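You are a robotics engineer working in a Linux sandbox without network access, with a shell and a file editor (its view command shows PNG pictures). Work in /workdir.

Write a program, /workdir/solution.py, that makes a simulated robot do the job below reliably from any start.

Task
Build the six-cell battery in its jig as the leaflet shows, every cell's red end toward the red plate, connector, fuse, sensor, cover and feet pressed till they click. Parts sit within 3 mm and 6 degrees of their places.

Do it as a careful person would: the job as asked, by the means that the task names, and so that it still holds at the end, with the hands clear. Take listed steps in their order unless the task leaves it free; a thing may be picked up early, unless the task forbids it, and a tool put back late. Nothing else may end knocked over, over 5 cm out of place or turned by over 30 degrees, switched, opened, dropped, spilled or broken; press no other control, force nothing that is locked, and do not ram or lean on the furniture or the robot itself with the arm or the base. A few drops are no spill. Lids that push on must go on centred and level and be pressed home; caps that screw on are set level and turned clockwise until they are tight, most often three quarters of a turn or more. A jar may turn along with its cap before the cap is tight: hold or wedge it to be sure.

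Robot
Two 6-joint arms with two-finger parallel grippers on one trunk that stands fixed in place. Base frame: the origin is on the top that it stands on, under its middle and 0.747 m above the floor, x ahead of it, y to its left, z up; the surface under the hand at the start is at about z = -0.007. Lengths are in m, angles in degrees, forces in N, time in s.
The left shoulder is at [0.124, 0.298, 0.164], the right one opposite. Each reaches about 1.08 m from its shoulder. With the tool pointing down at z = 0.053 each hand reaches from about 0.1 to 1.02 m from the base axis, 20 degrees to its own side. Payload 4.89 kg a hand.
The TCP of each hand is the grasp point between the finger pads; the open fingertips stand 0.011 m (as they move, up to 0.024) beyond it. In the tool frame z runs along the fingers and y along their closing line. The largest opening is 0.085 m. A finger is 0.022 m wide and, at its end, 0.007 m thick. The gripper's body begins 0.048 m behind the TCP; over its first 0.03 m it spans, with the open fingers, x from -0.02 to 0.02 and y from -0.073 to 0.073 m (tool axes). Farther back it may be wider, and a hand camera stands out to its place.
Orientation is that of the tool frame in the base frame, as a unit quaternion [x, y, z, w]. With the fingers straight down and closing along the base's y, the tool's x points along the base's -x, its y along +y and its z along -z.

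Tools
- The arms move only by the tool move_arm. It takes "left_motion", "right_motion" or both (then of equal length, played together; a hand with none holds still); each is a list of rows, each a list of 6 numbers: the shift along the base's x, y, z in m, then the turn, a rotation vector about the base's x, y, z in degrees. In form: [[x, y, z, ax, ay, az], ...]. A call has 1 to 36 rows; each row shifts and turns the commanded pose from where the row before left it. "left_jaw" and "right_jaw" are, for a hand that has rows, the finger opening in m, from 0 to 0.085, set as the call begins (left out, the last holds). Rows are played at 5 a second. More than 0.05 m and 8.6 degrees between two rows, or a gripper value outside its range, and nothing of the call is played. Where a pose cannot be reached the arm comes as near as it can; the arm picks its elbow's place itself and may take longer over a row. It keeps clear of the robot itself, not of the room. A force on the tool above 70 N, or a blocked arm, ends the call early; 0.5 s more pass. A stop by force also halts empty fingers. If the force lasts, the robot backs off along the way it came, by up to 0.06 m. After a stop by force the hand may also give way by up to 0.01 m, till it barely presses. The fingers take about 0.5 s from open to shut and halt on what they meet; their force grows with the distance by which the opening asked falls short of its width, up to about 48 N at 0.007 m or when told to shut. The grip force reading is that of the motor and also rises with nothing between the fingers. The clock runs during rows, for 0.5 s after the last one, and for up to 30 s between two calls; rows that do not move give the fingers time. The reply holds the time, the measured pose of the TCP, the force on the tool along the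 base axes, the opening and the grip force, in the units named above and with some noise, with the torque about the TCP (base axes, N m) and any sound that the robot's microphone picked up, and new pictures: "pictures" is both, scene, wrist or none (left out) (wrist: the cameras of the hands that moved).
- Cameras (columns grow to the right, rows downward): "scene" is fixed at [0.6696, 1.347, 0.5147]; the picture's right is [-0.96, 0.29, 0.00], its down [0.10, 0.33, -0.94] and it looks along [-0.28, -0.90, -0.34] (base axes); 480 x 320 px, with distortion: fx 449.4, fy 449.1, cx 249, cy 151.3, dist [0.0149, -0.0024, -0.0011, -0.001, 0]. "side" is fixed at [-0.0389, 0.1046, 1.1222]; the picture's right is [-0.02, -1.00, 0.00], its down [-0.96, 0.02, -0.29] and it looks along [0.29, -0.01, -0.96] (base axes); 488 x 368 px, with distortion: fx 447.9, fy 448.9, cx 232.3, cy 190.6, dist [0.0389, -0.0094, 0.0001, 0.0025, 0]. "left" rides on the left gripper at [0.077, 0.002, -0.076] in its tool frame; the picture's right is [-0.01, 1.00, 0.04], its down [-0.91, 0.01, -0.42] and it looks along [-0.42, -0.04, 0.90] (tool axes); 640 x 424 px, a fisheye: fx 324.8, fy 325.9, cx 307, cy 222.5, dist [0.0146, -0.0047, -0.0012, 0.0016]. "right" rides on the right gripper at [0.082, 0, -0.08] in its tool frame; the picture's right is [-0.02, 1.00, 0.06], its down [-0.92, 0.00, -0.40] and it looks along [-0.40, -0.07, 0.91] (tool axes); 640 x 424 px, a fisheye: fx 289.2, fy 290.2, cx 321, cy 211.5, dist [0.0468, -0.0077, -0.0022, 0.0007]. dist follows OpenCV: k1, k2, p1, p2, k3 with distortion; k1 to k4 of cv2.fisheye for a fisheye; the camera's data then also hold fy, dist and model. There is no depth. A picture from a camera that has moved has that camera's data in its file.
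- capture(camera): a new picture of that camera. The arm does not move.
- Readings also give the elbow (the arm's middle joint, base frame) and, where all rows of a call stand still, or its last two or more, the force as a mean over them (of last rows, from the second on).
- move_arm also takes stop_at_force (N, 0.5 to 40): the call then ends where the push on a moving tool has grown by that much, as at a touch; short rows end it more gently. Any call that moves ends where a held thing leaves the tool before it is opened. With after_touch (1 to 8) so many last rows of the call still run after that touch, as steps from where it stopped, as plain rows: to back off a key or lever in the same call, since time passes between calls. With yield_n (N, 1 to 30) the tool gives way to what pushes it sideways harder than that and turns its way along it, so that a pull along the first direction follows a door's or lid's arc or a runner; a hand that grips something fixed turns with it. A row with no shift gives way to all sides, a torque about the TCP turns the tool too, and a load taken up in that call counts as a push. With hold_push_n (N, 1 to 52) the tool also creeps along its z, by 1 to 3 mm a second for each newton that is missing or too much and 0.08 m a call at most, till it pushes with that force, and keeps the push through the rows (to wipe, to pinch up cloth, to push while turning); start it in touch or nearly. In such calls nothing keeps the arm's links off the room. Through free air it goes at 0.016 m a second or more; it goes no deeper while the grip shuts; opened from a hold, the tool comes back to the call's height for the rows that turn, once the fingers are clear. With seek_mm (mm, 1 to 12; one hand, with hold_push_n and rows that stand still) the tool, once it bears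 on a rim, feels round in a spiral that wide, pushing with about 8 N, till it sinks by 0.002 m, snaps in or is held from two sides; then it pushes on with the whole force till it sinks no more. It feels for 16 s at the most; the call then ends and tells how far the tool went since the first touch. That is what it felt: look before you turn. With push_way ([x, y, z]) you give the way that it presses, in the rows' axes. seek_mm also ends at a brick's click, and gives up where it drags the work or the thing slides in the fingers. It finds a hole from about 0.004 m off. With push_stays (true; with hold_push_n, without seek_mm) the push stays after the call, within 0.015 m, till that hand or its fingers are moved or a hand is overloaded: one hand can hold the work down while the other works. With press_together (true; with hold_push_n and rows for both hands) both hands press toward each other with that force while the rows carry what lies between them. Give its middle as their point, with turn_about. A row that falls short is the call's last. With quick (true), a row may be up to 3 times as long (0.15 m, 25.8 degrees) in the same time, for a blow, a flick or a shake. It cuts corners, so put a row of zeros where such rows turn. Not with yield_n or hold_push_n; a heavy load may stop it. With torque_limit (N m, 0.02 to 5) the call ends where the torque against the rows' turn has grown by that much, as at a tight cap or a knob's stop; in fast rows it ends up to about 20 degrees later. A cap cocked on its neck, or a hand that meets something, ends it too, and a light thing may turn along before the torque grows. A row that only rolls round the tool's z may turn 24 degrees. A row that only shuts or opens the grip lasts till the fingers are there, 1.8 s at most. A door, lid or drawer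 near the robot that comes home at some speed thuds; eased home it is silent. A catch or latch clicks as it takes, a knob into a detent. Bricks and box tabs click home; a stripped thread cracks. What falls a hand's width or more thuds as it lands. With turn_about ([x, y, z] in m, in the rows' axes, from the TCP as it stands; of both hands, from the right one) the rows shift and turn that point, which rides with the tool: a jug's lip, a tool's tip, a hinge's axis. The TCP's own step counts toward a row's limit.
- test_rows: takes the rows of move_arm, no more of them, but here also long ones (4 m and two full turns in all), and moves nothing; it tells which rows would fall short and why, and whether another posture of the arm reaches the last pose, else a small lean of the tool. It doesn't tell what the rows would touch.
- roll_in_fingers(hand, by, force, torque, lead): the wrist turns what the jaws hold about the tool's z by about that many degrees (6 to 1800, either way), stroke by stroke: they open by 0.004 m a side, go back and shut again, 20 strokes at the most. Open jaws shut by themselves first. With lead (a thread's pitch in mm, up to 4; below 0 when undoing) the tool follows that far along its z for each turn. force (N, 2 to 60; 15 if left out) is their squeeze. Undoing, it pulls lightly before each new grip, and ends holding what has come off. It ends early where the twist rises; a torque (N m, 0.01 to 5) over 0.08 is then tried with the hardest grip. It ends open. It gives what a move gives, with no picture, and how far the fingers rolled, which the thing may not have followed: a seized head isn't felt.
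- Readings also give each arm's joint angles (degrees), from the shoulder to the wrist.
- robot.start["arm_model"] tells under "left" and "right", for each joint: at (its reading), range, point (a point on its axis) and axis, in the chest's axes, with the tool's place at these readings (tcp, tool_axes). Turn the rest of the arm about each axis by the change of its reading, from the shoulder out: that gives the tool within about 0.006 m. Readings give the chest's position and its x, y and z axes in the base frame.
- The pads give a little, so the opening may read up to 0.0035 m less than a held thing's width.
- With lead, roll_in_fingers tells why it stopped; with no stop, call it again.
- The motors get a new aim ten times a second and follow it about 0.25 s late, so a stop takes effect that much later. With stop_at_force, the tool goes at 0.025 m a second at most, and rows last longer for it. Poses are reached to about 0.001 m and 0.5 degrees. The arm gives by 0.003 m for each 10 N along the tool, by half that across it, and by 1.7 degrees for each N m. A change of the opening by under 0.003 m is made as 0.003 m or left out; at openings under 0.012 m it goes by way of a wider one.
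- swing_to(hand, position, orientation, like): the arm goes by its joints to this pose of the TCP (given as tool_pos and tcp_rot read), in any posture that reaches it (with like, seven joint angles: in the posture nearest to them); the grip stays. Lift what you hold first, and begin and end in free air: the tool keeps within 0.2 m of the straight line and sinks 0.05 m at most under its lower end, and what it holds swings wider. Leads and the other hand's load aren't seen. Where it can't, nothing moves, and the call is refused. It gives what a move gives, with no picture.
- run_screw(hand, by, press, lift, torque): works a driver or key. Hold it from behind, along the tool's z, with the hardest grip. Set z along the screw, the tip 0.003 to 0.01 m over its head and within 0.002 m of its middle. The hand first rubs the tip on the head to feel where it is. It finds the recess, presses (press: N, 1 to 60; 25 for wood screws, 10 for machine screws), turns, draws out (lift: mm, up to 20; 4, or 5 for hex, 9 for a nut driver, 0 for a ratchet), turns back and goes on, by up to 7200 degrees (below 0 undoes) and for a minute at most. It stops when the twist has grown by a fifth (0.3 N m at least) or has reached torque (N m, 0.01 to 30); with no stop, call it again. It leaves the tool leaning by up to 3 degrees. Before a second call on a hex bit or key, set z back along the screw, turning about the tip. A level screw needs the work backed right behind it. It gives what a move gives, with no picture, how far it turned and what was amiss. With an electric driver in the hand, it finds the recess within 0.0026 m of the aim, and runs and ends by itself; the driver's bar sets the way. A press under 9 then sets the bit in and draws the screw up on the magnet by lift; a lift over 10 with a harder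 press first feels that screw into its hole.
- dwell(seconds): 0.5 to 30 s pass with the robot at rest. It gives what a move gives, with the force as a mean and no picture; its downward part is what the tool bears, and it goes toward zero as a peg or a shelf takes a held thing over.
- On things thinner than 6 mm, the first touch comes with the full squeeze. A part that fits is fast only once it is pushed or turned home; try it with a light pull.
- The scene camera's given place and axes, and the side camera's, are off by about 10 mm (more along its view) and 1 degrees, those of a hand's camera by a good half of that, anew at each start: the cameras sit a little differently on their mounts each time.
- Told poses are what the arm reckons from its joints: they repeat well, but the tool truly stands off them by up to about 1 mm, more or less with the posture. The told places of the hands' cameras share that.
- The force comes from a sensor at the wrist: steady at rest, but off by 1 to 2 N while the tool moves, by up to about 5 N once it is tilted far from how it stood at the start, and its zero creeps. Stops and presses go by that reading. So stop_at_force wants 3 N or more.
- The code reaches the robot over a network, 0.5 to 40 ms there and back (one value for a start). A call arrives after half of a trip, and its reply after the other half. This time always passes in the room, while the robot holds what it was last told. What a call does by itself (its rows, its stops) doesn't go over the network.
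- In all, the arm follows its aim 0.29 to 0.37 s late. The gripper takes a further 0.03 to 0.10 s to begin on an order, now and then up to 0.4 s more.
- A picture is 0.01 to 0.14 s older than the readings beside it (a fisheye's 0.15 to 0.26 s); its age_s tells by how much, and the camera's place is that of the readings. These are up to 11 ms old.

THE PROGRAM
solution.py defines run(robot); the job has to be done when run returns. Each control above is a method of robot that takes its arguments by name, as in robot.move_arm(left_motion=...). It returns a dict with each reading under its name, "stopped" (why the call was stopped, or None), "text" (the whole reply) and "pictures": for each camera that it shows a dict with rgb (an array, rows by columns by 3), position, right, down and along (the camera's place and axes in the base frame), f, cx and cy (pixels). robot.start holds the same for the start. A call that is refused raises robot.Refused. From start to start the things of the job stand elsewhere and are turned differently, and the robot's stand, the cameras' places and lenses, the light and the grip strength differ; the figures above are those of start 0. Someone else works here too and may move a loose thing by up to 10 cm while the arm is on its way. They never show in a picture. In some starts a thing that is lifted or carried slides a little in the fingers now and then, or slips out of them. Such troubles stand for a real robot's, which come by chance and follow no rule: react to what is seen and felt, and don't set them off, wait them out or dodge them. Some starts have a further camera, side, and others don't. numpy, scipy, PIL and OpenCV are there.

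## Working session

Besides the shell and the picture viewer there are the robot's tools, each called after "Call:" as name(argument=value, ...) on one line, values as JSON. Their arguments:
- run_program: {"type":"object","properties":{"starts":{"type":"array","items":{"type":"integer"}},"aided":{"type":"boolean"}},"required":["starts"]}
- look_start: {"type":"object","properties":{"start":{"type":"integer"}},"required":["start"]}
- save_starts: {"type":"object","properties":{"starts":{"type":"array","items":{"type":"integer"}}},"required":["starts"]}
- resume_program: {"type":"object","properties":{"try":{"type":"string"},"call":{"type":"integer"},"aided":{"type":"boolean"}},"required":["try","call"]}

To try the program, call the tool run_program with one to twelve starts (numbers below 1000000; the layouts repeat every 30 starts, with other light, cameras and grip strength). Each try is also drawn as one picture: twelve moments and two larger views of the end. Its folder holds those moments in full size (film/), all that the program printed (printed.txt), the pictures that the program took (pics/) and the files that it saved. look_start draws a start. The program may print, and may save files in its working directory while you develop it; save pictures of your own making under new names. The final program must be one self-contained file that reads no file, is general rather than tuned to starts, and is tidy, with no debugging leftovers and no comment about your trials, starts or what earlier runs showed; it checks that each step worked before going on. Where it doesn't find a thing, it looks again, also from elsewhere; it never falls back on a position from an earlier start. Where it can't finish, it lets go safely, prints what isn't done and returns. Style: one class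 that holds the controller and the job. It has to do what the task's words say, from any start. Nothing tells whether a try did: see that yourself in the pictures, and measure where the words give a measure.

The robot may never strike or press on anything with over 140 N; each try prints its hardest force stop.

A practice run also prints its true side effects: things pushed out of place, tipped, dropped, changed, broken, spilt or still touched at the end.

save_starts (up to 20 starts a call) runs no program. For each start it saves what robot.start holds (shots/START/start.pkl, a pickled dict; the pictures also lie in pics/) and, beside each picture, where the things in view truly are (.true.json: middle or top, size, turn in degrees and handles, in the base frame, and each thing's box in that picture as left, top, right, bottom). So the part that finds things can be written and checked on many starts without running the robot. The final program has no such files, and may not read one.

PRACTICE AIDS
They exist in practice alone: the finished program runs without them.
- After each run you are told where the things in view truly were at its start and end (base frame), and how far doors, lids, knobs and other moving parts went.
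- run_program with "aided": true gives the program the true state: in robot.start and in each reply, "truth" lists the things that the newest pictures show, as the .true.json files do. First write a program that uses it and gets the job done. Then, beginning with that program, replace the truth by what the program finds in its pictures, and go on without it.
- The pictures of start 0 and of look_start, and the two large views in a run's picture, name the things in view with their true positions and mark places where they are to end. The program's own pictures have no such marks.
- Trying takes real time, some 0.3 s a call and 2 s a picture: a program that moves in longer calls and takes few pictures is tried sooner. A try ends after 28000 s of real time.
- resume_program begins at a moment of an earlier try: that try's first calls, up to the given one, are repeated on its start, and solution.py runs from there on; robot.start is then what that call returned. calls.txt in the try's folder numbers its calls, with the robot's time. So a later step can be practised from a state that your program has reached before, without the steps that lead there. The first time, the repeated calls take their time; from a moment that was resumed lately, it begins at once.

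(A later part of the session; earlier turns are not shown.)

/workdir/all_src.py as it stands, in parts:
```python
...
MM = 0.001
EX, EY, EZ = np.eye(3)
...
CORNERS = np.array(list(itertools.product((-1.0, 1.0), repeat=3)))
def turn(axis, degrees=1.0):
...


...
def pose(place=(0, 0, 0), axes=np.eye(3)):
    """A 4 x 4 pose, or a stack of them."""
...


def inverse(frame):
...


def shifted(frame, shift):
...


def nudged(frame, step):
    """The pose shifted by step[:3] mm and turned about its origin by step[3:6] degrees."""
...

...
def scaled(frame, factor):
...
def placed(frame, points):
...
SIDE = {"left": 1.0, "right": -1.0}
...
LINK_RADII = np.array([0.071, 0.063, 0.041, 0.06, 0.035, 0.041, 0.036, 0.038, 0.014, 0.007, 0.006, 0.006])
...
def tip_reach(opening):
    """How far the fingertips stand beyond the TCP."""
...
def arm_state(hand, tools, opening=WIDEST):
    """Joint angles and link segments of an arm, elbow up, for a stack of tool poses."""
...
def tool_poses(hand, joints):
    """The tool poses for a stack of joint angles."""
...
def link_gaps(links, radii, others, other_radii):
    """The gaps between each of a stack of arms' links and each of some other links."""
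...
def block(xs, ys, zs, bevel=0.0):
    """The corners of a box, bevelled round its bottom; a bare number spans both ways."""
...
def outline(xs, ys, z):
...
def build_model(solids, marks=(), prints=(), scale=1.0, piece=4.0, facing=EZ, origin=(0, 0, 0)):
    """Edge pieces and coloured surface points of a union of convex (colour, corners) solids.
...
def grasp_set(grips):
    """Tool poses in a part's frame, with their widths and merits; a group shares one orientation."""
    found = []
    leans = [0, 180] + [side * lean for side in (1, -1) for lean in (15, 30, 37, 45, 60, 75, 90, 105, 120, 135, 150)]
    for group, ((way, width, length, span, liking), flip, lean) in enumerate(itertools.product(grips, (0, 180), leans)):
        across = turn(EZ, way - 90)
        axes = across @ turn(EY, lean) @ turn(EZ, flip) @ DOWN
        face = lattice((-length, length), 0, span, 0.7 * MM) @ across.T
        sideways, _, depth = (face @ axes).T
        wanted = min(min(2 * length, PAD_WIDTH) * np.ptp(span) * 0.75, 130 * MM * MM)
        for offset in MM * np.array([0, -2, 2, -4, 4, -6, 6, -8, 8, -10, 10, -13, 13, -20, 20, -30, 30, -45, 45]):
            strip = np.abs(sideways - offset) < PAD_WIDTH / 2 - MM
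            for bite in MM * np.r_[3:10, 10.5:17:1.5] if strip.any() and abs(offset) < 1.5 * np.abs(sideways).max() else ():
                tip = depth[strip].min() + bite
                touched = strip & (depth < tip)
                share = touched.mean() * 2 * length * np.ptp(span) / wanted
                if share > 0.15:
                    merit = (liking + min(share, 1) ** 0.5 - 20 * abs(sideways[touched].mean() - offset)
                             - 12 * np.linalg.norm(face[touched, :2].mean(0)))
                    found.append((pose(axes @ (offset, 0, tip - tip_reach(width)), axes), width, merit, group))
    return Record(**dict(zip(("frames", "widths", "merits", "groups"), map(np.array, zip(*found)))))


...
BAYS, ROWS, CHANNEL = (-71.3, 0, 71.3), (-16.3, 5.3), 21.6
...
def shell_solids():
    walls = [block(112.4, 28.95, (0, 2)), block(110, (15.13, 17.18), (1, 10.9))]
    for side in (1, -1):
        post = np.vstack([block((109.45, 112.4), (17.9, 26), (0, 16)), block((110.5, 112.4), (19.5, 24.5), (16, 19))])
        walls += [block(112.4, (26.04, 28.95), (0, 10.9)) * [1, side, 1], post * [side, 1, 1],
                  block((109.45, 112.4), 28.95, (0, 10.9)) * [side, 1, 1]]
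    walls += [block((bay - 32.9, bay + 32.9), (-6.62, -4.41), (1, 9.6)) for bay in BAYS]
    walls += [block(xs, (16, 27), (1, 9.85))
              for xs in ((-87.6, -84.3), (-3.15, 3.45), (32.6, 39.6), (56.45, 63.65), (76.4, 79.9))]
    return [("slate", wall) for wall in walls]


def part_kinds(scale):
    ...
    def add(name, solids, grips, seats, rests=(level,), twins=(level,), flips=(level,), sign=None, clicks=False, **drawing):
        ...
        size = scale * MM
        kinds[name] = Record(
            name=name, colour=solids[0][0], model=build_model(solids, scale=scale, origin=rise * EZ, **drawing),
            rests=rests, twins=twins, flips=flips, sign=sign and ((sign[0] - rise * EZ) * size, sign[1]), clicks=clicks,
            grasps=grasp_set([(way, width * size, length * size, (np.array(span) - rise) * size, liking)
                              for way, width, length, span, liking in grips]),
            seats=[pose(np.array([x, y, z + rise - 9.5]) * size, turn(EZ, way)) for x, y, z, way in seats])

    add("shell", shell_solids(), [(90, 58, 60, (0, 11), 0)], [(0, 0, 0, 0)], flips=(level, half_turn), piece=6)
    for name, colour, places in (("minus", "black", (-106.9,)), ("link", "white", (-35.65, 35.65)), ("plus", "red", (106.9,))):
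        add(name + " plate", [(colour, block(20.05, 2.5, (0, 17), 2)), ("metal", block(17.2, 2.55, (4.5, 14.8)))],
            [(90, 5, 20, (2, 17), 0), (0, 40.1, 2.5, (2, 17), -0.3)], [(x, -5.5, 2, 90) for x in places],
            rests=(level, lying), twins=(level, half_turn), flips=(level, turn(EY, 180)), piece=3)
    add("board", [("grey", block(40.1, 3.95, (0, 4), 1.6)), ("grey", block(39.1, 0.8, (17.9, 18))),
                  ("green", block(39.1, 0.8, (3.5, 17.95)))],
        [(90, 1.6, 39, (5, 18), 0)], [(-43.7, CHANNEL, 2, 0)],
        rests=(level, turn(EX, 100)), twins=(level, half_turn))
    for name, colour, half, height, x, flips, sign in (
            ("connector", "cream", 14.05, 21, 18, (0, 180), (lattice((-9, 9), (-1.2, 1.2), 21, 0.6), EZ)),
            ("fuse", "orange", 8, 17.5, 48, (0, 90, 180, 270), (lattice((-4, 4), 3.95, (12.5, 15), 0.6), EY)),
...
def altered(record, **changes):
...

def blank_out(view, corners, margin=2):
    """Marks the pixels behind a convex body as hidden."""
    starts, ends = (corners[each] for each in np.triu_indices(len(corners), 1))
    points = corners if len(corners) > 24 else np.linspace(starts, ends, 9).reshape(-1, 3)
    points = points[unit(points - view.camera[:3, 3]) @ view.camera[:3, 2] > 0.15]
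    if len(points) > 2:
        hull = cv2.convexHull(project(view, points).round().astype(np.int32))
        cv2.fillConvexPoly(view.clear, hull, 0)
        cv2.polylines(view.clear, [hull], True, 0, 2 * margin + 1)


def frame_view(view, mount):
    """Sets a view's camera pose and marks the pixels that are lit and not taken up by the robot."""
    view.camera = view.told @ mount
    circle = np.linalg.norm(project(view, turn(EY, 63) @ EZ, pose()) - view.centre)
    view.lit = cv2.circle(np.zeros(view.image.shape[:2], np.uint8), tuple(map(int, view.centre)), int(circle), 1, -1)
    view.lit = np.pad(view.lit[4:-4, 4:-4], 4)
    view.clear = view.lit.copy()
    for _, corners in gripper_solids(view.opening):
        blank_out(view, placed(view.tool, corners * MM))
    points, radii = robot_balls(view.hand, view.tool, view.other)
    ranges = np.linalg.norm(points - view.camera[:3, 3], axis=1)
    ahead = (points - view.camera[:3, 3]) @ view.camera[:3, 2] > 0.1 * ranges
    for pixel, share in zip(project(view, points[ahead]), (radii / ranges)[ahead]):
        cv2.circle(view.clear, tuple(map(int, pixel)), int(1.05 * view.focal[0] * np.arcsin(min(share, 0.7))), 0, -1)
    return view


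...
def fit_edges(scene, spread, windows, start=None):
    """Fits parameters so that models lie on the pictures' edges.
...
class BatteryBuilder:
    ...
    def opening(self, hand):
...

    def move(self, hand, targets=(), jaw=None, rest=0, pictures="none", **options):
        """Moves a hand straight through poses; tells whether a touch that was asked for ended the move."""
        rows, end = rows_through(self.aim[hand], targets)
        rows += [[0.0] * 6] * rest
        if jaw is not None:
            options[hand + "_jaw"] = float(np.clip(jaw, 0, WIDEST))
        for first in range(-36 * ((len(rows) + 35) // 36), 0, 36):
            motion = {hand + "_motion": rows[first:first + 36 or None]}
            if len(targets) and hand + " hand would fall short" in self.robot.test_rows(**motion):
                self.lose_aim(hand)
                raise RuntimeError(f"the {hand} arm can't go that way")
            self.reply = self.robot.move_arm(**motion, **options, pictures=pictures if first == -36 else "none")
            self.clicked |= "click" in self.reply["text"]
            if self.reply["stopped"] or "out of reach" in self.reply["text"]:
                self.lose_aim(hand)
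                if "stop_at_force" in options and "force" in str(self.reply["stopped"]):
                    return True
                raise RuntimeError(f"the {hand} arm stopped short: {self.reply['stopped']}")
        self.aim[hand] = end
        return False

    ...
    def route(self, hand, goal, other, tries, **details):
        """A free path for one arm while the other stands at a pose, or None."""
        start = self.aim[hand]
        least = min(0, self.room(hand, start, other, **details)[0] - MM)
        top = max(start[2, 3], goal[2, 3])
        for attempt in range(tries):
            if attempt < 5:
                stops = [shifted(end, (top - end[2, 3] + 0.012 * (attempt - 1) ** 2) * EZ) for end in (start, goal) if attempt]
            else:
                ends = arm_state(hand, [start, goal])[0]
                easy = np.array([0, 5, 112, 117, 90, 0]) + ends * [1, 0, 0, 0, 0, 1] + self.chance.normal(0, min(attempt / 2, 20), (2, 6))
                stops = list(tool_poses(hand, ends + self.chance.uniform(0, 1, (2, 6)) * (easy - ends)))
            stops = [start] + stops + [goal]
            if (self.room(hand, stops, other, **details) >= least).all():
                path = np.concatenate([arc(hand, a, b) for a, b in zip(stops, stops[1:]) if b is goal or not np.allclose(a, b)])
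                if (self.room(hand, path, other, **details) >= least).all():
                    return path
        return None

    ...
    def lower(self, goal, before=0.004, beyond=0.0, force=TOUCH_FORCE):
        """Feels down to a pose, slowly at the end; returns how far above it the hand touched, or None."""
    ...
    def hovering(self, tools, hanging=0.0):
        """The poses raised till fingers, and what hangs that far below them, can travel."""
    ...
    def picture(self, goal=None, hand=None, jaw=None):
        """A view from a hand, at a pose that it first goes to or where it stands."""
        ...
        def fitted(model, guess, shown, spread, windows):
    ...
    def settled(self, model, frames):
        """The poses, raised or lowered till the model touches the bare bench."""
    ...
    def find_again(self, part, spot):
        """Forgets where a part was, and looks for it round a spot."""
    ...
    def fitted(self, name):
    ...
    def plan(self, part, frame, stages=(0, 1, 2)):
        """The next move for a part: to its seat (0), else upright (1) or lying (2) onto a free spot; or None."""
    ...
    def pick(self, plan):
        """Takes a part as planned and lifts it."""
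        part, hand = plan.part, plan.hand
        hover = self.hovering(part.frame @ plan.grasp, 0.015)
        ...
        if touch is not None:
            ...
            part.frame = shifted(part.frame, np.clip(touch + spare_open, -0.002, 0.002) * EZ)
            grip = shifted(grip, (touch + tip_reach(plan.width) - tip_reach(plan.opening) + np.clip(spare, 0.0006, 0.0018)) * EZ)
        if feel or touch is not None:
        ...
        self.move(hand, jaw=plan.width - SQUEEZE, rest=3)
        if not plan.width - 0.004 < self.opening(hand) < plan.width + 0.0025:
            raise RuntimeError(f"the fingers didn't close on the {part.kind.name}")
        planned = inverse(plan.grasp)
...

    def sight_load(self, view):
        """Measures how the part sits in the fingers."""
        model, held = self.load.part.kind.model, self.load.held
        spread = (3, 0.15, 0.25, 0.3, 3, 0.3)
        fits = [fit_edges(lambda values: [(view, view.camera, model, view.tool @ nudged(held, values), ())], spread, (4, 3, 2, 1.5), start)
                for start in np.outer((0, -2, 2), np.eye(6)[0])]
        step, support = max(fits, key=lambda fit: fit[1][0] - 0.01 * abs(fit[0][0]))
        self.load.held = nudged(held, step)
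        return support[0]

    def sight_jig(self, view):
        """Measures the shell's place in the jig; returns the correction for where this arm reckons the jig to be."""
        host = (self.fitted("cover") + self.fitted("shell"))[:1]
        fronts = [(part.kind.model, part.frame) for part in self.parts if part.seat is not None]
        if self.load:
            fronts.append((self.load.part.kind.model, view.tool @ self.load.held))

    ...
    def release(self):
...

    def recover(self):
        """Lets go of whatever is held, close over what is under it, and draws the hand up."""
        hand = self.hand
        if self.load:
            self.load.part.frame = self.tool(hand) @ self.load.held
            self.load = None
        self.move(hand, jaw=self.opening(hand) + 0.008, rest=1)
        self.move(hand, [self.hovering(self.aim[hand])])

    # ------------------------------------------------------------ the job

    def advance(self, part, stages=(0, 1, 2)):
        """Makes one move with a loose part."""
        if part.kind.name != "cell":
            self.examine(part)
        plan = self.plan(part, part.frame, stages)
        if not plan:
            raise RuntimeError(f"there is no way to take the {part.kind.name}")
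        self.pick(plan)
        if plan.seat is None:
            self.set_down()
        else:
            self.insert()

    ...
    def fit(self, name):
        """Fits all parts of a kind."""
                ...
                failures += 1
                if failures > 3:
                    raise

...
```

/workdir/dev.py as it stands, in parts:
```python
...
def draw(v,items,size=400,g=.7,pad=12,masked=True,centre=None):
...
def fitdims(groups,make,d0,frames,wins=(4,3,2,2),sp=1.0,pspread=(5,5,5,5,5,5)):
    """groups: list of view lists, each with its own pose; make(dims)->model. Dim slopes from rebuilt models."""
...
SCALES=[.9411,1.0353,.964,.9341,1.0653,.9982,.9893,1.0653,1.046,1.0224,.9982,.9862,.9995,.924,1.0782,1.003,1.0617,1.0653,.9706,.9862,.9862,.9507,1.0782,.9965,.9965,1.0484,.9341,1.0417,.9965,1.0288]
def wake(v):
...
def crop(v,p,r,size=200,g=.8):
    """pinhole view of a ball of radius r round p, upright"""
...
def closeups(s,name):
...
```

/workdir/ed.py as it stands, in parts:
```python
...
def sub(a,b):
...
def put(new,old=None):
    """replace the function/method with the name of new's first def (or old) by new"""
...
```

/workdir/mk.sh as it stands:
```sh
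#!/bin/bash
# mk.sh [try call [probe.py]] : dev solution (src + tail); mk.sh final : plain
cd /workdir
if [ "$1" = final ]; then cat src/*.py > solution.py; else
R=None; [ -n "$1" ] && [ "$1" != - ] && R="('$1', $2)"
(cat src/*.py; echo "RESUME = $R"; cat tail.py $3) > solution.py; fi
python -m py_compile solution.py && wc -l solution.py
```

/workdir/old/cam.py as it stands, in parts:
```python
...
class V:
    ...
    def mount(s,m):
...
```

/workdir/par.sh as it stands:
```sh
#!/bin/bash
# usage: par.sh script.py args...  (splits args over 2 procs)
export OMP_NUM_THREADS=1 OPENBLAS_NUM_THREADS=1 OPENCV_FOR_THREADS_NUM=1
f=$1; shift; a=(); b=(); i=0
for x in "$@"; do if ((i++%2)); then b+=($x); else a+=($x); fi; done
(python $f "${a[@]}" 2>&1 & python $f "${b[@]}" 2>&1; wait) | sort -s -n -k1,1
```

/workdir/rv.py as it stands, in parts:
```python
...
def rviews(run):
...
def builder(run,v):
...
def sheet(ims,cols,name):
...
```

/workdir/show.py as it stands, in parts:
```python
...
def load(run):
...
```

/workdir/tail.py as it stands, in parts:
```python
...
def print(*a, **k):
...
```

View /workdir/v/a.png

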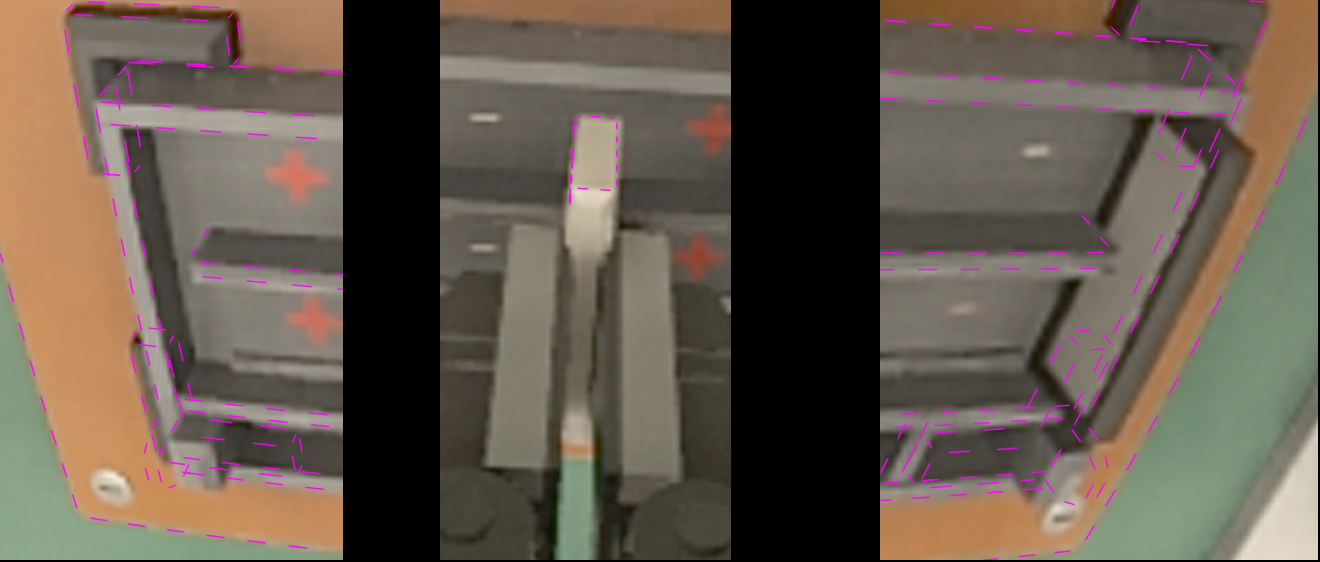

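```bash
cd /workdir && cat > t1.py <<'E'
from rv import *
G=[];F=[];ims=[]
for run in ('011_start30','011_start35','012_start32'):
    for v in rviews(run):
        if v.tag in('press','insert') and not v.state['load']:
            wake(v); B=builder(run,v); e=B.sight_jig(v); sh=B.fitted('shell')[0]; f=scaled(e@sh.frame,B.scale)
            for p in B.parts:
                if p.seat is not None and p is not sh: blank_out(v,placed(e@p.frame,p.kind.model.corners),2)
            G.append([v]);F.append(f)
pickle.dump((G,F),open('/tmp/sh.pkl','wb'))
for s in (30,31,34):
    for t,w in closeups(s,'shell'):
        f=scaled(pose(t['centre'],turn(EZ,t['yaw'])),SCALES[s%30])
        ims+=[crop(v,placed(f,np.array([.106,.021,.003])),.014,250,.5) for v in w[:2]]
o=sorted(range(len(G)),key=lambda i:np.linalg.norm(G[i][0].camera[:3,3]-placed(F[i],np.array([-.106,.021,0]))))
ims+=[crop(G[i][0],placed(F[i],np.array([-.106,.021,.003])),.014,250,.5) for i in o[:6]]
sheet(ims,6,'a')
E
python t1.py
```

```text
(no output)
```

View /workdir/v/a.png

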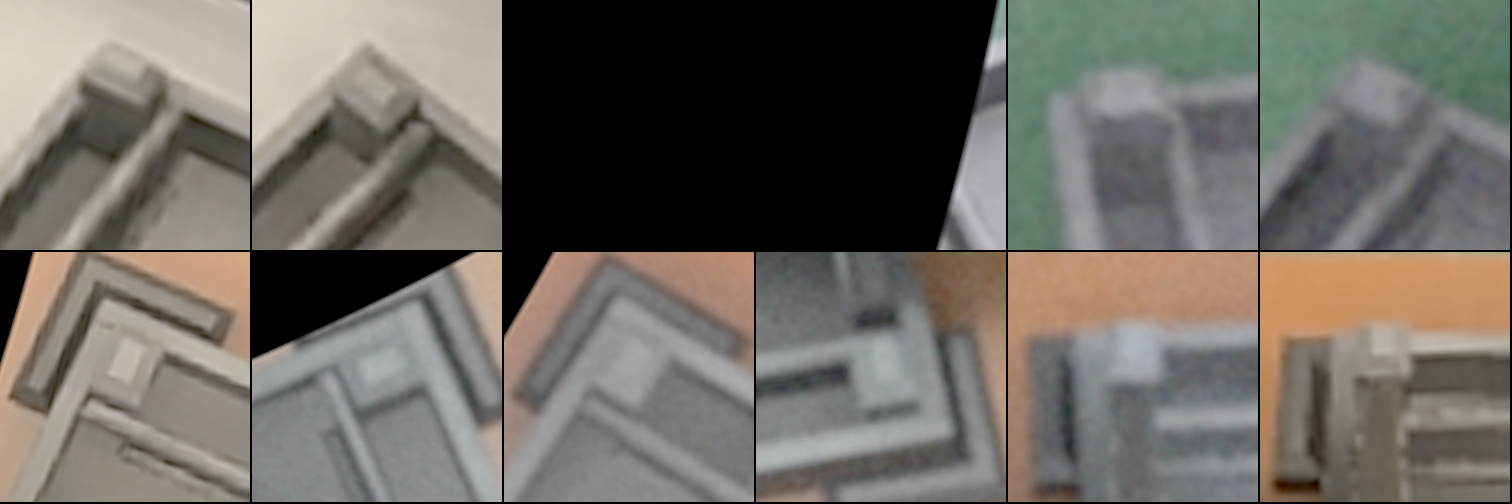

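```bash
cd /workdir && cat > t1.py <<'E'
from rv import *
G,F=pickle.load(open('/tmp/sh.pkl','rb'))
def make(d):
    x0,x1,y0,y1,zs,ch,fl,px,mx,ya,yb,pl,pw,ml,top,dt=d
    walls = [block(112.4, 28.95, (0, fl)), block(110, (15.13, 17.18), (1, top))]
    for side in (1, -1):
        post = np.vstack([block((x0,x1), (y0,y1), (1, zs)), block((x0+ch,x1-ch), (y0+ch,y1-ch), (zs, 19))])
        walls += [block(112.4, (26.04, 28.95), (0, top)) * [1, side, 1], post * [side, 1, 1], block((109.45, 112.4), 28.95, (0, top)) * [side, 1, 1]]
    walls += [block((bay - 32.9, bay + 32.9), (-6.62, -4.41), (1, 9.6)) for bay in BAYS]
    walls += [block(xs, (16, 27), (1, dt)) for xs in ((-87.6, -84.3), (-3.15, 3.45), (32.6, 39.6), (56.45, 63.65), (76.4, 79.9))]
    marks=[outline((-a,a),(-b,b),fl+.2)+(bay+x,y,0) for bay in BAYS for y in (ya,yb) for x,a,b in ((px,pl,pw),(px,pw,pl),(mx,ml,.6))]
    return build_model([('slate',w) for w in walls],marks,piece=4,origin=(0,0,9.5))
d,F=fitdims(G,make,[103.4,109.4,19,26,16.5,1.5,3,19.8,-18,-16.1,5.6,3.8,.8,1.8,10.9,9.85],F,wins=(4,3,2,2,2),sp=1.5,pspread=(1,1,1,.3,.3,.3))
m=make(d); box=Record(corners=CORNERS*[.04,.03,.006])
sheet([draw(G[i][0],[(m,F[i])],520,g=.55,centre=(box,F[i]@pose((x,0,0))),pad=0) for i,x in ((1,-.075),(4,.075),(7,-.075))],3,'a')
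E
python t1.py
```

```text
mad 0.3997795136352594 dims [102.89 109.07  17.47  25.67  16.37   1.81   2.16  20.04 -18.32 -15.63   6.36   3.83   1.25   0.    10.93  10.35]
```

View /workdir/v/a.png

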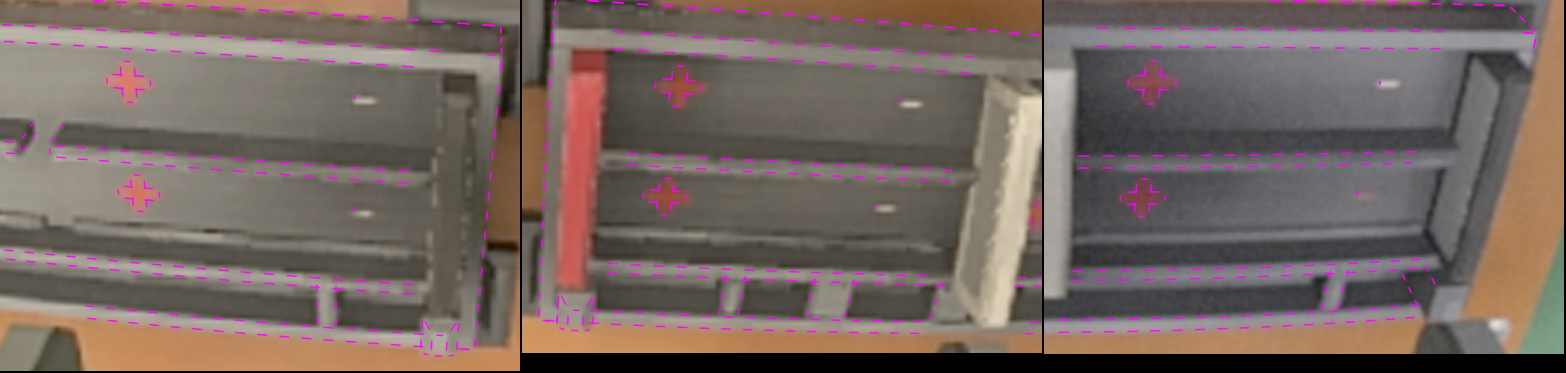

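```bash
cd /workdir && python - <<'E'
from ed import *
sub("block((109.45, 112.4), (17.9, 26), (0, 16)), block((110.5, 112.4), (19.5, 24.5), (16, 19))","block((102.9, 109.1), (17.5, 25.7), (1, 16.4)), block((104.7, 107.3), (19.3, 23.9), (16.4, 19))")
sub("(16, 27), (1, 9.85))","(16, 27), (1, 10.1))")
sub('''    add("shell", shell_solids(), [(90, 58, 60, (0, 11), 0)], [(0, 0, 0, 0)], flips=(level, half_turn), piece=6)''',
'''    arm = np.array([(1.2, -1.2, 2.3), (3.8, -1.2, 2.3), (3.8, 1.2, 2.3), (1.2, 1.2, 2.3)])
    add("shell", shell_solids(), [(90, 58, 60, (0, 11), 0)], [(0, 0, 0, 0)], flips=(level, half_turn), piece=6,
        marks=[arm @ turn(EZ, way) + (bay + 20, y, 0) for way in (0, 90, 180, 270) for bay in BAYS for y in (-15.63, 6.36)])''')
sub("[(x, -5.5, 2, 90) for x in places]","[(x, -5.5, 2.8, 90) for x in places]")
sub("if share > 0.15:","if share > 0.15 and (bite > 0.0045 or lean % 90 == 0):")
sub("np.r_[3:10, 10.5:17:1.5]","np.r_[3, 4, 4.6, 5.3, 6:10, 10.5:17:1.5]")
sub('''            self.clicked |= "click" in self.reply["text"]
''','''            self.clicked |= "click" in str(self.reply.get("heard"))
''')
sub('''                if "stop_at_force" in options and "force" in str(self.reply["stopped"]):
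''','''                if {"stop_at_force", "hold_push_n"} & set(options) and self.reply["stopped"] and (not self.load or self.holds(self.load)):
''')
sub('''    def move(self, hand, targets''','''    def holds(self, plan):
        """Whether the fingers stand as far apart as the part that they are to hold is wide."""
        return max(plan.width - 0.004, 0.4 * plan.width) < self.opening(plan.hand) < plan.width + 0.003

    def move(self, hand, targets''')
sub("        if not plan.width - 0.004 < self.opening(hand) < plan.width + 0.0025:\n","        if not self.holds(plan):\n")
sub('''                stops = list(tool_poses(hand, ends + self.chance.uniform(0, 1, (2, 6)) * (easy - ends)))
            stops = [start] + stops + [goal]''','''                stops = tool_poses(hand, ends + self.chance.uniform(0, 1, (2, 6)) * (easy - ends))
                stops[:, 2, 3] = np.minimum(stops[:, 2, 3], top + 0.004 * attempt)
            stops = [start, *stops, goal]''')
sub('''            grip = shifted(grip, (touch + tip_reach(plan.width) - tip_reach(plan.opening) + np.clip(spare, 0.0006, 0.0018)) * EZ)''',
'''            stretch = (tip_reach(plan.opening) - tip_reach(plan.width)) * grip[2, 2]
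            grip = shifted(grip, (touch + stretch + np.clip(spare - 0.0005, 0.0002, 0.0015)) * EZ)''')
sub("def frame_view(view, mount):","def frame_view(view, mount, margin=2):")
sub("blank_out(view, placed(view.tool, corners * MM))","blank_out(view, placed(view.tool, corners * MM), margin)")
sub("def blank_out(view, corners, margin=2):","def blank_out(view, corners, margin):")
put('''
    def sight_load(self, view):
        """Measures how the part sits in the fingers, where it may have slid."""
        load, view = self.load, frame_view(altered(view), self.mount[view.hand], 0)
        if not self.holds(load):
            raise RuntimeError(f"the {load.part.kind.name} has slipped out")

        def scene(values):
            return [(view, view.camera, load.part.kind.model, view.tool @ nudged(load.held, values), ())]

        starts = [(x, 0, z, 0, lean, 0) for x, z, lean in ((0, 0, 0), (2.5, 0, 0), (-2.5, 0, 0), (5, 0, 0), (-5, 0, 0), (0, 3, 0), (0, 0, 7), (0, 0, -7))]
        fits = [fit_edges(scene, (4, 0.15, 0.6, 0.3, 5, 0.3), (4, 3, 2, 1.5), start) for start in starts]
        step, support = max(fits, key=lambda fit: fit[1][0] - 0.01 * np.abs(fit[0][:3]).sum())
        load.held = nudged(load.held, step)
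        return support[0]
''')
put('''
    def set_down(self, goal):
        """Puts the held part down on the bench at a pose."""
        load = self.load
        self.sight_load(self.picture(self.hovering(goal @ inverse(load.held), 0.015)))
        touch = self.lower(goal @ inverse(load.held), 0.004, 0.002)
        if touch is not None and touch > 0.004:
            raise RuntimeError(f"something lies where the {load.part.kind.name} was to go")
        load.part.frame = goal
        self.release()
        self.move(self.hand, [self.hovering(self.aim[self.hand])], load.opening)
''')
sub("            self.set_down()\n","            self.set_down(plan.goal)\n")
put('''
    def recover(self):
        """Draws the hand up, puts back what it still holds, and looks for what has slipped out."""
        hand, load = self.hand, self.load
        with contextlib.suppress(RuntimeError):
            if not load:
                self.move(hand, jaw=self.opening(hand) + 0.006, rest=1)
            self.move(hand, [self.hovering(self.aim[hand], 0.015)])
            if load and self.holds(load):
                self.set_down(load.part.frame)
        if self.load:
            resting = self.settled(load.part.kind.model, self.aim[hand] @ load.held)
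            with contextlib.suppress(RuntimeError):
                if self.holds(load):
                    self.lower(resting @ inverse(load.held))
                    self.release()
                    self.move(hand, [self.hovering(self.aim[hand])])
            self.load = None
            with contextlib.suppress(RuntimeError):
                self.find_again(load.part, resting[:3, 3])
''')
sub("if failures > 3:","if failures > 6:")
E
./par.sh t_plan.py 33 | cut -c1-200; ./mk.sh
```

```text
33 link plate l seat None w 37/49 tilt 60>30 tip [-0.  8. -2.] m 1.18 -> r seat 0 w 5/17 tilt 0>0 tip [0. 0. 1.] m 3.07 0.9s
33 connector r seat None w 26/38 tilt 0>0 tip [ 0. -2. -0.] m 2.70 -> r seat None w 26/38 tilt 45>45 tip [-0.  5. -0.] m 1.38 -> r seat 0 w 7/19 tilt 0>0 tip [0. 0. 2.] m 3.08 3.1s
33 fuse NONE 0.3s
33 sensor l seat None w 11/23 tilt 52>37 tip [-0.  7. -0.] m 1.16 -> r seat 0 w 7/19 tilt 0>0 tip [0. 0. 1.] m 2.89 1.0s
33 cover l seat 0 w 54/66 tilt 4>0 tip [-4.  0. -1.] m 2.97 0.7s
1688 solution.py
```

Call:
run_program(starts=[30,32,35], aided=true)

```text
start 30: the program ran to its end; ended at 1219 s after 878 calls; force stops 1, the hardest at 87 N; side effects: none; picture: runs/013_start30/film.png
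truly, at the start (base frame, m): battery shell middle [0.549, 0.39, 0.006], turned 153.0 degrees; minus plate middle [0.433, 0.182, 0.001], turned -5.0 degrees; link plate middle [0.336, 0.498, 0.007], turned -177.0 degrees; link plate middle [0.22, 0.351, 0.001], turned -22.0 degrees; plus plate middle [0.408, 0.55, 0.007], turned -7.0 degrees; battery cell middle [0.186, 0.032, 0.001], turned 56.0 degrees; battery cell middle [0.106, -0.259, 0.001], turned 149.0 degrees; battery cell middle [0.503, -0.368, 0.001], turned 53.0 degrees; battery cell middle [0.328, -0.097, 0.007], turned 44.0 degrees; battery cell middle [0.259, -0.329, 0.007], turned 75.0 degrees; battery cell middle [0.47, -0.072, 0.006], turned 82.0 degrees; protection board middle [0.12, -0.106, 0.001], turned 149.0 degrees; battery connector middle [0.187, 0.151, -0.004], turned -98.0 degrees; thermal fuse middle [0.495, 0.06, -0.004], turned -139.0 degrees; heat sensor middle [0.168, -0.042, -0.004], turned 91.0 degrees; battery cover middle [0.386, 0.404, 0.005], turned 75.0 degrees
truly, at the end (base frame, m): battery shell middle [0.33, 0.11, 0.011], turned -92.0 degrees; minus plate middle [0.329, 0.211, 0.013], turned -92.0 degrees; link plate middle [0.323, 0.077, 0.013], turned 88.0 degrees; plus plate middle [0.321, 0.01, 0.013], turned -92.0 degrees; battery cell middle [0.338, 0.177, 0.014], turned -92.0 degrees; battery cell middle [0.318, 0.178, 0.014], turned -92.0 degrees; battery cell middle [0.312, 0.044, 0.014], turned -92.0 degrees; battery cell middle [0.335, 0.11, 0.014], turned -93.0 degrees; battery cell middle [0.314, 0.111, 0.014], turned -92.0 degrees; battery cell middle [0.333, 0.043, 0.014], turned -92.0 degrees; protection board middle [0.352, 0.151, 0.013], turned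 88.0 degrees; battery connector middle [0.35, 0.093, 0.015], turned -93.0 degrees; thermal fuse middle [0.349, 0.064, 0.013], turned 88.0 degrees; heat sensor middle [0.348, 0.043, 0.013], turned -93.0 degrees; battery cover middle [0.33, 0.11, 0.019], turned -92.0 degrees; rubber foot middle [0.347, 0.022, 0.026], turned 5.0 degrees
minus plate: the left arm stopped short: stopped in row 2 (left hand): the held thing left the tool; the commanded pose is now the measured one
minus plate: the left arm stopped short: stopped in row 2 (left hand): the held thing left the tool; the commanded pose is now the measured one
cell: the right arm stopped short: stopped in row 9 (right hand): the force on the tool passed its limit at 87 N (the readings are from after the stop); the commanded pose is now the measured one
cover: the left arm stopped short: stopped in row 2 (left hand): the held thing left the tool; the commanded pose is now the measured one

start 32: the program ran to its end; ended at 547 s after 358 calls; force stops 0; side effects: none; picture: runs/013_start32/film.png
truly, at the start (base frame, m): battery shell middle [0.432, 0.364, 0.009], turned 52.0 degrees; minus plate middle [0.184, 0.235, 0.002], turned 50.0 degrees; link plate middle [0.34, 0.394, 0.008], turned -145.0 degrees; link plate middle [0.222, 0.158, 0.002], turned 167.0 degrees; plus plate middle [0.249, 0.42, 0.002], turned -36.0 degrees; battery cell middle [0.21, -0.053, 0.002], turned 78.0 degrees; battery cell middle [0.278, -0.09, 0.002], turned -162.0 degrees; battery cell middle [0.435, 0.112, 0.002], turned 135.0 degrees; battery cell middle [0.469, -0.43, 0.002], turned -144.0 degrees; battery cell middle [0.257, -0.369, 0.008], turned -68.0 degrees; battery cell middle [0.385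, -0.467, 0.002], turned -115.0 degrees; protection board middle [0.438, -0.028, 0.002], turned 106.0 degrees; battery connector middle [0.297, -0.178, 0.003], turned -2.0 degrees; thermal fuse middle [0.11, -0.108, -0.003], turned -49.0 degrees; battery cover middle [0.318, 0.543, 0.003], turned 170.0 degrees; rubber foot middle [0.556, -0.3, 0.001], turned 104.0 degrees
truly, at the end (base frame, m): battery shell middle [0.328, 0.061, 0.012], turned -100.0 degrees; minus plate middle [0.341, 0.163, 0.014], turned 80.0 degrees; link plate middle [0.317, 0.028, 0.014], turned 80.0 degrees; link plate middle [0.329, 0.095, 0.014], turned -100.0 degrees; plus plate middle [0.249, 0.42, 0.002], turned -36.0 degrees; battery cell middle [0.21, -0.053, 0.002], turned 78.0 degrees; battery cell middle [0.278, -0.09, 0.002], turned -162.0 degrees; battery cell middle [0.435, 0.112, 0.002], turned 135.0 degrees; battery cell middle [0.469, -0.43, 0.002], turned -144.0 degrees; battery cell middle [0.257, -0.369, 0.008], turned -68.0 degrees; battery cell middle [0.385, -0.467, 0.002], turned -115.0 degrees; protection board middle [0.438, -0.028, 0.002], turned 106.0 degrees; battery connector middle [0.297, -0.178, 0.003], turned -2.0 degrees; thermal fuse middle [0.11, -0.108, -0.003], turned -49.0 degrees; battery cover middle [0.318, 0.543, 0.003], turned 170.0 degrees; rubber foot middle [0.381, -0.091, 0.001], turned -40.0 degrees
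link plate: the left arm stopped short: stopped in row 2 (left hand): the held thing left the tool; the commanded pose is now the measured one
plus plate: no hand can look there
plus plate: the right arm can't go that way
plus plate: the right arm can't go that way
plus plate: the right arm can't go that way
plus plate: the right arm can't go that way
plus plate: the right arm can't go that way
plus plate: the right arm can't go that way
EXC RuntimeError("the right arm can't go that way")

start 35: the program ran to its end; ended at 1107 s after 834 calls; force stops 3, the hardest at 109 N; side effects: none; picture: runs/013_start35/film.png
truly, at the start (base frame, m): battery shell middle [0.397, 0.311, 0.011], turned 79.0 degrees; minus plate middle [0.643, 0.278, 0.004], turned -163.0 degrees; link plate middle [0.221, 0.338, 0.004], turned -71.0 degrees; link plate middle [0.45, 0.109, 0.004], turned -67.0 degrees; plus plate middle [0.35, 0.435, 0.01], turned -27.0 degrees; battery cell middle [0.151, -0.038, 0.005], turned 166.0 degrees; battery cell middle [0.109, -0.101, 0.005], turned -73.0 degrees; battery cell middle [0.192, 0.068, 0.005], turned -64.0 degrees; battery cell middle [0.522, -0.292, 0.005], turned -76.0 degrees; battery cell middle [0.368, -0.481, 0.005], turned 16.0 degrees; battery cell middle [0.215, -0.285, 0.011], turned 111.0 degrees; protection board middle [0.356, -0.352, 0.011], turned -15.0 degrees; battery connector middle [0.405, -0.161, 0.006], turned -27.0 degrees; thermal fuse middle [0.28, -0.226, 0.006], turned -61.0 degrees; heat sensor middle [0.515, -0.39, 0.0], turned -137.0 degrees; battery cover middle [0.558, 0.378, 0.006], turned 85.0 degrees
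truly, at the end (base frame, m): battery shell middle [0.343, 0.058, 0.015], turned -99.0 degrees; minus plate middle [0.355, 0.164, 0.017], turned 81.0 degrees; link plate middle [0.344, 0.094, 0.017], turned 81.0 degrees; link plate middle [0.332, 0.024, 0.017], turned 81.0 degrees; plus plate middle [0.321, -0.046, 0.017], turned 81.0 degrees; battery cell middle [0.337, -0.013, 0.018], turned -99.0 degrees; battery cell middle [0.348, 0.057, 0.018], turned -99.0 degrees; battery cell middle [0.316, -0.01, 0.018], turned -99.0 degrees; battery cell middle [0.338, 0.13, 0.018], turned -99.0 degrees; battery cell middle [0.327, 0.06, 0.018], turned -99.0 degrees; battery cell middle [0.36, 0.127, 0.018], turned -99.0 degrees; protection board middle [0.372, 0.098, 0.018], turned -99.0 degrees; battery connector middle [0.362, 0.037, 0.019], turned -99.0 degrees; thermal fuse middle [0.357, 0.007, 0.017], turned 81.0 degrees; heat sensor middle [0.354, -0.014, 0.018], turned -99.0 degrees; battery cover middle [0.343, 0.058, 0.024], turned -99.0 degrees
sensor: the right arm stopped short: stopped in row 25 (right hand): the held thing left the tool; the commanded pose is now the measured one
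cell: the right arm stopped short: stopped in row 27 (right hand): the held thing left the tool; the commanded pose is now the measured one
cell: the cell has moved
```

```bash
cd /workdir && for s in 30 35; do echo START $s; grep -B3 -A1 "passed its limit" runs/013_start$s/log.txt | cut -c1-190 | grep -v '!!'; grep -E "heard" runs/013_start$s/log.txt | cut -c1-150; grep FINAL -A1 runs/013_start$s/log.txt; done; grep -m2 -B3 "test " runs/013_start32/log.txt | cut -c1-300
```

```text
START 30
665 934s  lower -0.6 err [-0 0.4 -0.6]
670 937s == cell [259.5 -330.6 6.9] wall 806
670 937s  plan right seat 4 w 61/73 tilt 15>0 tip [0 -0.2 0.6] merit 2.27 [315.3 109.4 13.1]
674 944s  r ht_jaw 0.085 [204 -704 244.5] F [-4 1 5] open 84.4/0 the force on the tool passed its limit at 87 N (the readings are from after the stop) {'stops so far': '1, the hardest at 87 
675 946s  r ht_jaw 0.085 [204.5 -704.3 245.3] F [-3 0 4] open 84.7/0 {'stops so far': '1, the hardest at 87 N'}
424 634s  l push_n 12 [350.4 91.8 49.3] F [-2 2 10] open 0.0/43 {'heard': 'snap'}
484 722s  l push_n 40 [349.3 62 45.5] F [-6 2 30] open 0.0/43 {'heard': 'snap'}
539 794s  l _force 4.5 [348.2 41.9 46.9] F [-0 1 -1] open 0.0/39 TOUCH {'heard': 'snap'}
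790 1102s  l push_n 12 [330.7 109.5 49.4] F [-2 2 10] open 0.0/43 {'heard': 'snap', 'stops so far': '1, the hardest at 87 N'}
829 1154s  l push_n 12 [355.1 195.2 58] F [-2 1 10] open 0.0/43 {'heard': 'snap', 'stops so far': '1, the hardest at 87 N'}
870 1213s  r push_n 25 [346.6 21 56.8] F [-6 -5 23] open 0.0/43 {'heard': 'snap', 'stops so far': '1, the hardest at 87 N'}
877 1219s FINAL shell [0.3 0.7 -0.6 0.3]; minus [-0.2 0.7 0.3] y0 t0; link [-0.4 -0.7 0.3] y-180 t0; link [-0.3 -0 0.3] y-1 t0; plus [-0.5 -0.3 0.3] y0 t0; board [-0.6 0.2 0.6] y-180 t0; conne [-0.7 0.2 1.2] y-1 t0; fuse [0.1 0.2 0.8] y-180 t1; senso [0.4 -0 0.8] y-1 t0; cell [-0.1 0.7 1.5] y0 t20; cell [-0.4 1 1.5] y0 t8; cell [-0.6 -0.3 1.5] y0 t8; cell [-0.2 0 1.5] y-1 t8; cell [-0.4 -0.7 1.5] y0 t8; cell [-0.3 0.3 1.5] y0 t8; cover [0 -0 0.8] y0 t0; foot [-0.3 -0.3 1.7] y97 t0
877 1219s done wall 1081 cpu 125
START 35
396 569s  l push_n 12 [356.9 6 57] F [-1 -0 10] open 0.0/13 
397 571s  l push_n 25 [357.4 5.9 54.7] F [-1 2 22] open 0.0/13 
398 572s  l push_n 40 [358.2 5.6 53.1] F [-5 7 41] open 0.0/14 
399 573s  l push_n 52 [356.9 5.9 49.4] F [-2 1 3] open 0.0/19 the force on the tool passed its limit at 109 N (the readings are from after the stop) {'heard': 'snap', 'stops so far': '1, the
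401 574s  l [356.9 6.8 63.3] F [-0 1 -0] open 0.0/18 {'stops so far': '1, the hardest at 109 N'}
--
406 580s  l ft_jaw 0.085 [511.3 -407.3 68.6] F [-2 1 0] open 85.2/0 {'stops so far': '1, the hardest at 109 N'}
408 588s  l [415.4 470.3 315.4] F [-0 1 0] open 85.2/0 {'stops so far': '1, the hardest at 109 N'}
410 588s  r ht_jaw 0.085 [-34.2 -770.5 308.7] F [0 1 0] open 85.2/0 {'stops so far': '1, the hardest at 109 N'}
412 592s  r ht_jaw 0.085 [214.8 -801.6 251.3] F [5 2 8] open 86.4/1 the force on the tool passed its limit at 79 N (the readings are from after the stop) {'stops so far': '2, the hardest at 
414 593s  r ht_jaw 0.085 [288.6 -780.5 249.5] F [-1 1 4] open 86.4/1 the force on the tool passed its limit at 87 N (the readings are from after the stop) {'stops so far': '3, the hardest at
416 596s  r [413.6 -471.2 315.5] F [0 0 0] open 85.2/0 {'stops so far': '3, the hardest at 109 N'}
315 454s  l push_n 25 [362 36.4 53.5] F [-2 4 19] open 0.0/14 {'heard': 'snap'}
399 573s  l push_n 52 [356.9 5.9 49.4] F [-2 1 3] open 0.0/19 the force on the tool passed its limit at 109 N (the readings are from after the stop) {
493 706s  r push_n 12 [353.1 -13.5 50.6] F [-2 -1 10] open 0.0/13 {'heard': 'snap', 'stops so far': '3, the hardest at 109 N'}
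743 994s  l push_n 12 [343.7 57.1 53.6] F [-3 2 10] open 0.0/13 {'heard': 'snap', 'stops so far': '3, the hardest at 109 N'}
782 1045s  l push_n 25 [379 145.8 62.6] F [-7 3 24] open 0.0/14 {'heard': 'snap', 'stops so far': '3, the hardest at 109 N'}
826 1101s  l push_n 25 [351.4 -37.7 62] F [-2 3 25] open 0.0/13 {'heard': 'snap', 'stops so far': '3, the hardest at 109 N'}
833 1107s FINAL shell [0.7 -0.3 -0.7 0]; minus [0.2 0.8 0.2] y-180 t0; link [-0.1 0.8 0.2] y-180 t0; link [-0.3 -0.1 0.2] y-180 t0; plus [-0.6 0 0.2] y-180 t0; board [-0.4 0.8 1.5] y0 t0; conne [-0.2 0.5 1] y0 t0; fuse [0.2 0.2 0.8] y-180 t0; senso [-0.5 0.6 1.8] y0 t0; cell [-0.2 -0.1 1.4] y0 t23; cell [0.2 -0.2 1.4] y0 t7; cell [0.2 0.3 1.4] y0 t5; cell [0.9 0.1 1.4] y0 t7; cell [0.5 0.2 1.4] y0 t173; cell [0.4 0.7 1.4] y0 t20; cover [0 0 1.4] y0 t0
833 1107s done wall 1017 cpu 105
242 352s  l ft_jaw 0.0088 [316.9 28.7 38.9] F [-0 -0 0] open 8.0/0 
248 357s  lower -0.5 err [0.2 -0.1 -0.5]
253 360s == plus plate [248.8 419.5 1.5] wall 341
258 368s  test right hand would fall short: row 32, 33, 34 (row 32: the arm would meet the other arm; short by 0.004 m and 0.0 degrees; another posture of the arm reaches the last pose)
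263 380s  test right hand would fall short: row 1, 2, 3, 4, 5, 6, 7, 8 (row 1: the arm would meet the other arm; short by 0.03 m and 1.0 degrees; another posture of the arm reaches the last pose)
```

```bash
cd /workdir && python - <<'E'
import cv2,numpy as np
cv2.imwrite('v/a.png',np.hstack([cv2.imread(f'runs/013_start{s}/film.png')[600:,640:] for s in (30,35)]))
E
```

```text
(no output)
```

View /workdir/v/a.png

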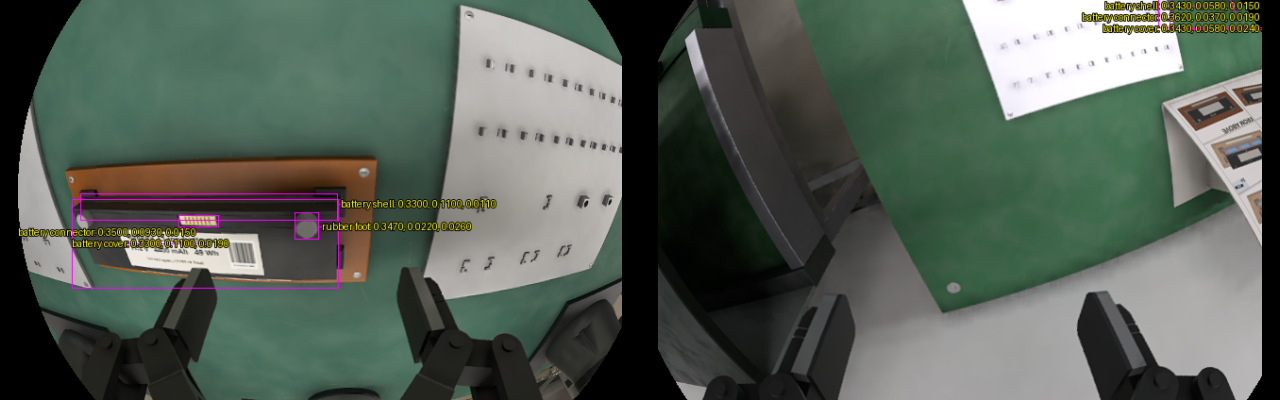

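```bash
cd /workdir && grep -h -B4 "left the tool" runs/013_start3[02]/log.txt | grep -v '!!' | cut -c1-130 | grep -v -E "examined|plan|confirmed"; python - <<'E'
from rv import *
V=rviews('013_start32')
for v in V[-2:]: print(v.n,v.hand,v.tag,{h:arm_state(h,v.state['aim'][h])[0].round() for h in SIDE})
st=pickle.load(open(sorted(glob.glob('runs/013_start32/state_*'),key=lambda f:int(f.split('_')[-1][:-4]))[-1],'rb')); A=st['aim']
print({h:arm_state(h,A[h])[0].round() for h in SIDE}); g=link_gaps(arm_state('right',A['right'])[1],LINK_RADII,arm_state('left',A['left'])[1],LINK_RADII)[0]; print(g.min(),np.unravel_index(g.argmin(),g.shape))
sheet([cv2.resize(cv2.imread(f'shots/{s}/pics/000_scene.png'),(360,240)) for s in (0,1,2,3,5,7,10,14)],4,'a')
E
```

```text
112 203s  lower None err [0.1 0.4 0.1]
113 204s  l ft_jaw 0 [434.1 181.9 26.5] F [-0 -0 0] open 4.9/49 
115 205s  l [433.6 181.9 84.1] F [-1 -0 -1] open 0.0/43 the held thing left the tool 
--
163 284s  lower None err [-0.3 0.2 0.2]
164 285s  l ft_jaw 0 [434.3 181.2 26.6] F [-0 0 0] open 4.9/49 
166 287s  l [434.6 181 84.1] F [-0 -0 -0] open 0.0/39 the held thing left the tool 
--
749 1046s  l ft_jaw 0.0666 [386.6 404 45.8] F [0 1 -1] open 67.3/0 {'stops so far': '1, the hardest at 87 N'}
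751 1049s  l _force 4.5 [386.6 404.1 24.1] F [0 1 -1] open 67.3/0 {'stops so far': '1, the hardest at 87 N'}
751 1049s  lower None err [-0.2 0.1 0.5]
752 1050s  l ft_jaw 0.0466 [386.6 404.1 24.3] F [1 1 1] open 54.7/42 {'stops so far': '1, the hardest at 87 N'}
754 1052s  l [386.6 404.1 84.4] F [0 1 -1] open 46.0/0 the held thing left the tool {'stops so far': '1, the hardest at 87 N'}
--
168 256s  lower None err [-0.1 -0.2 -0.2]
169 257s  l ft_jaw 0 [339.5 394.8 32.5] F [-0 -0 1] open 4.8/52 
171 259s  l [339.3 394.6 84.1] F [-0 -1 -0] open 0.0/44 the held thing left the tool 
349 right examine {'left': array([[-30., -22., 112.,  90.,  90.,   0.]]), 'right': array([[ 68.,  58.,  42., 100.,  82., -93.]])}
351 right pick {'left': array([[-30., -22., 112.,  90.,  90.,   0.]]), 'right': array([[  68.,   59.,   38.,   98.,   90., -166.]])}
{'left': array([[-30., -22., 112.,  90.,  90.,   0.]]), 'right': array([[  68.,   59.,   39.,   98.,   90., -166.]])}
0.05500622311135007 (np.int64(6), np.int64(2))
```

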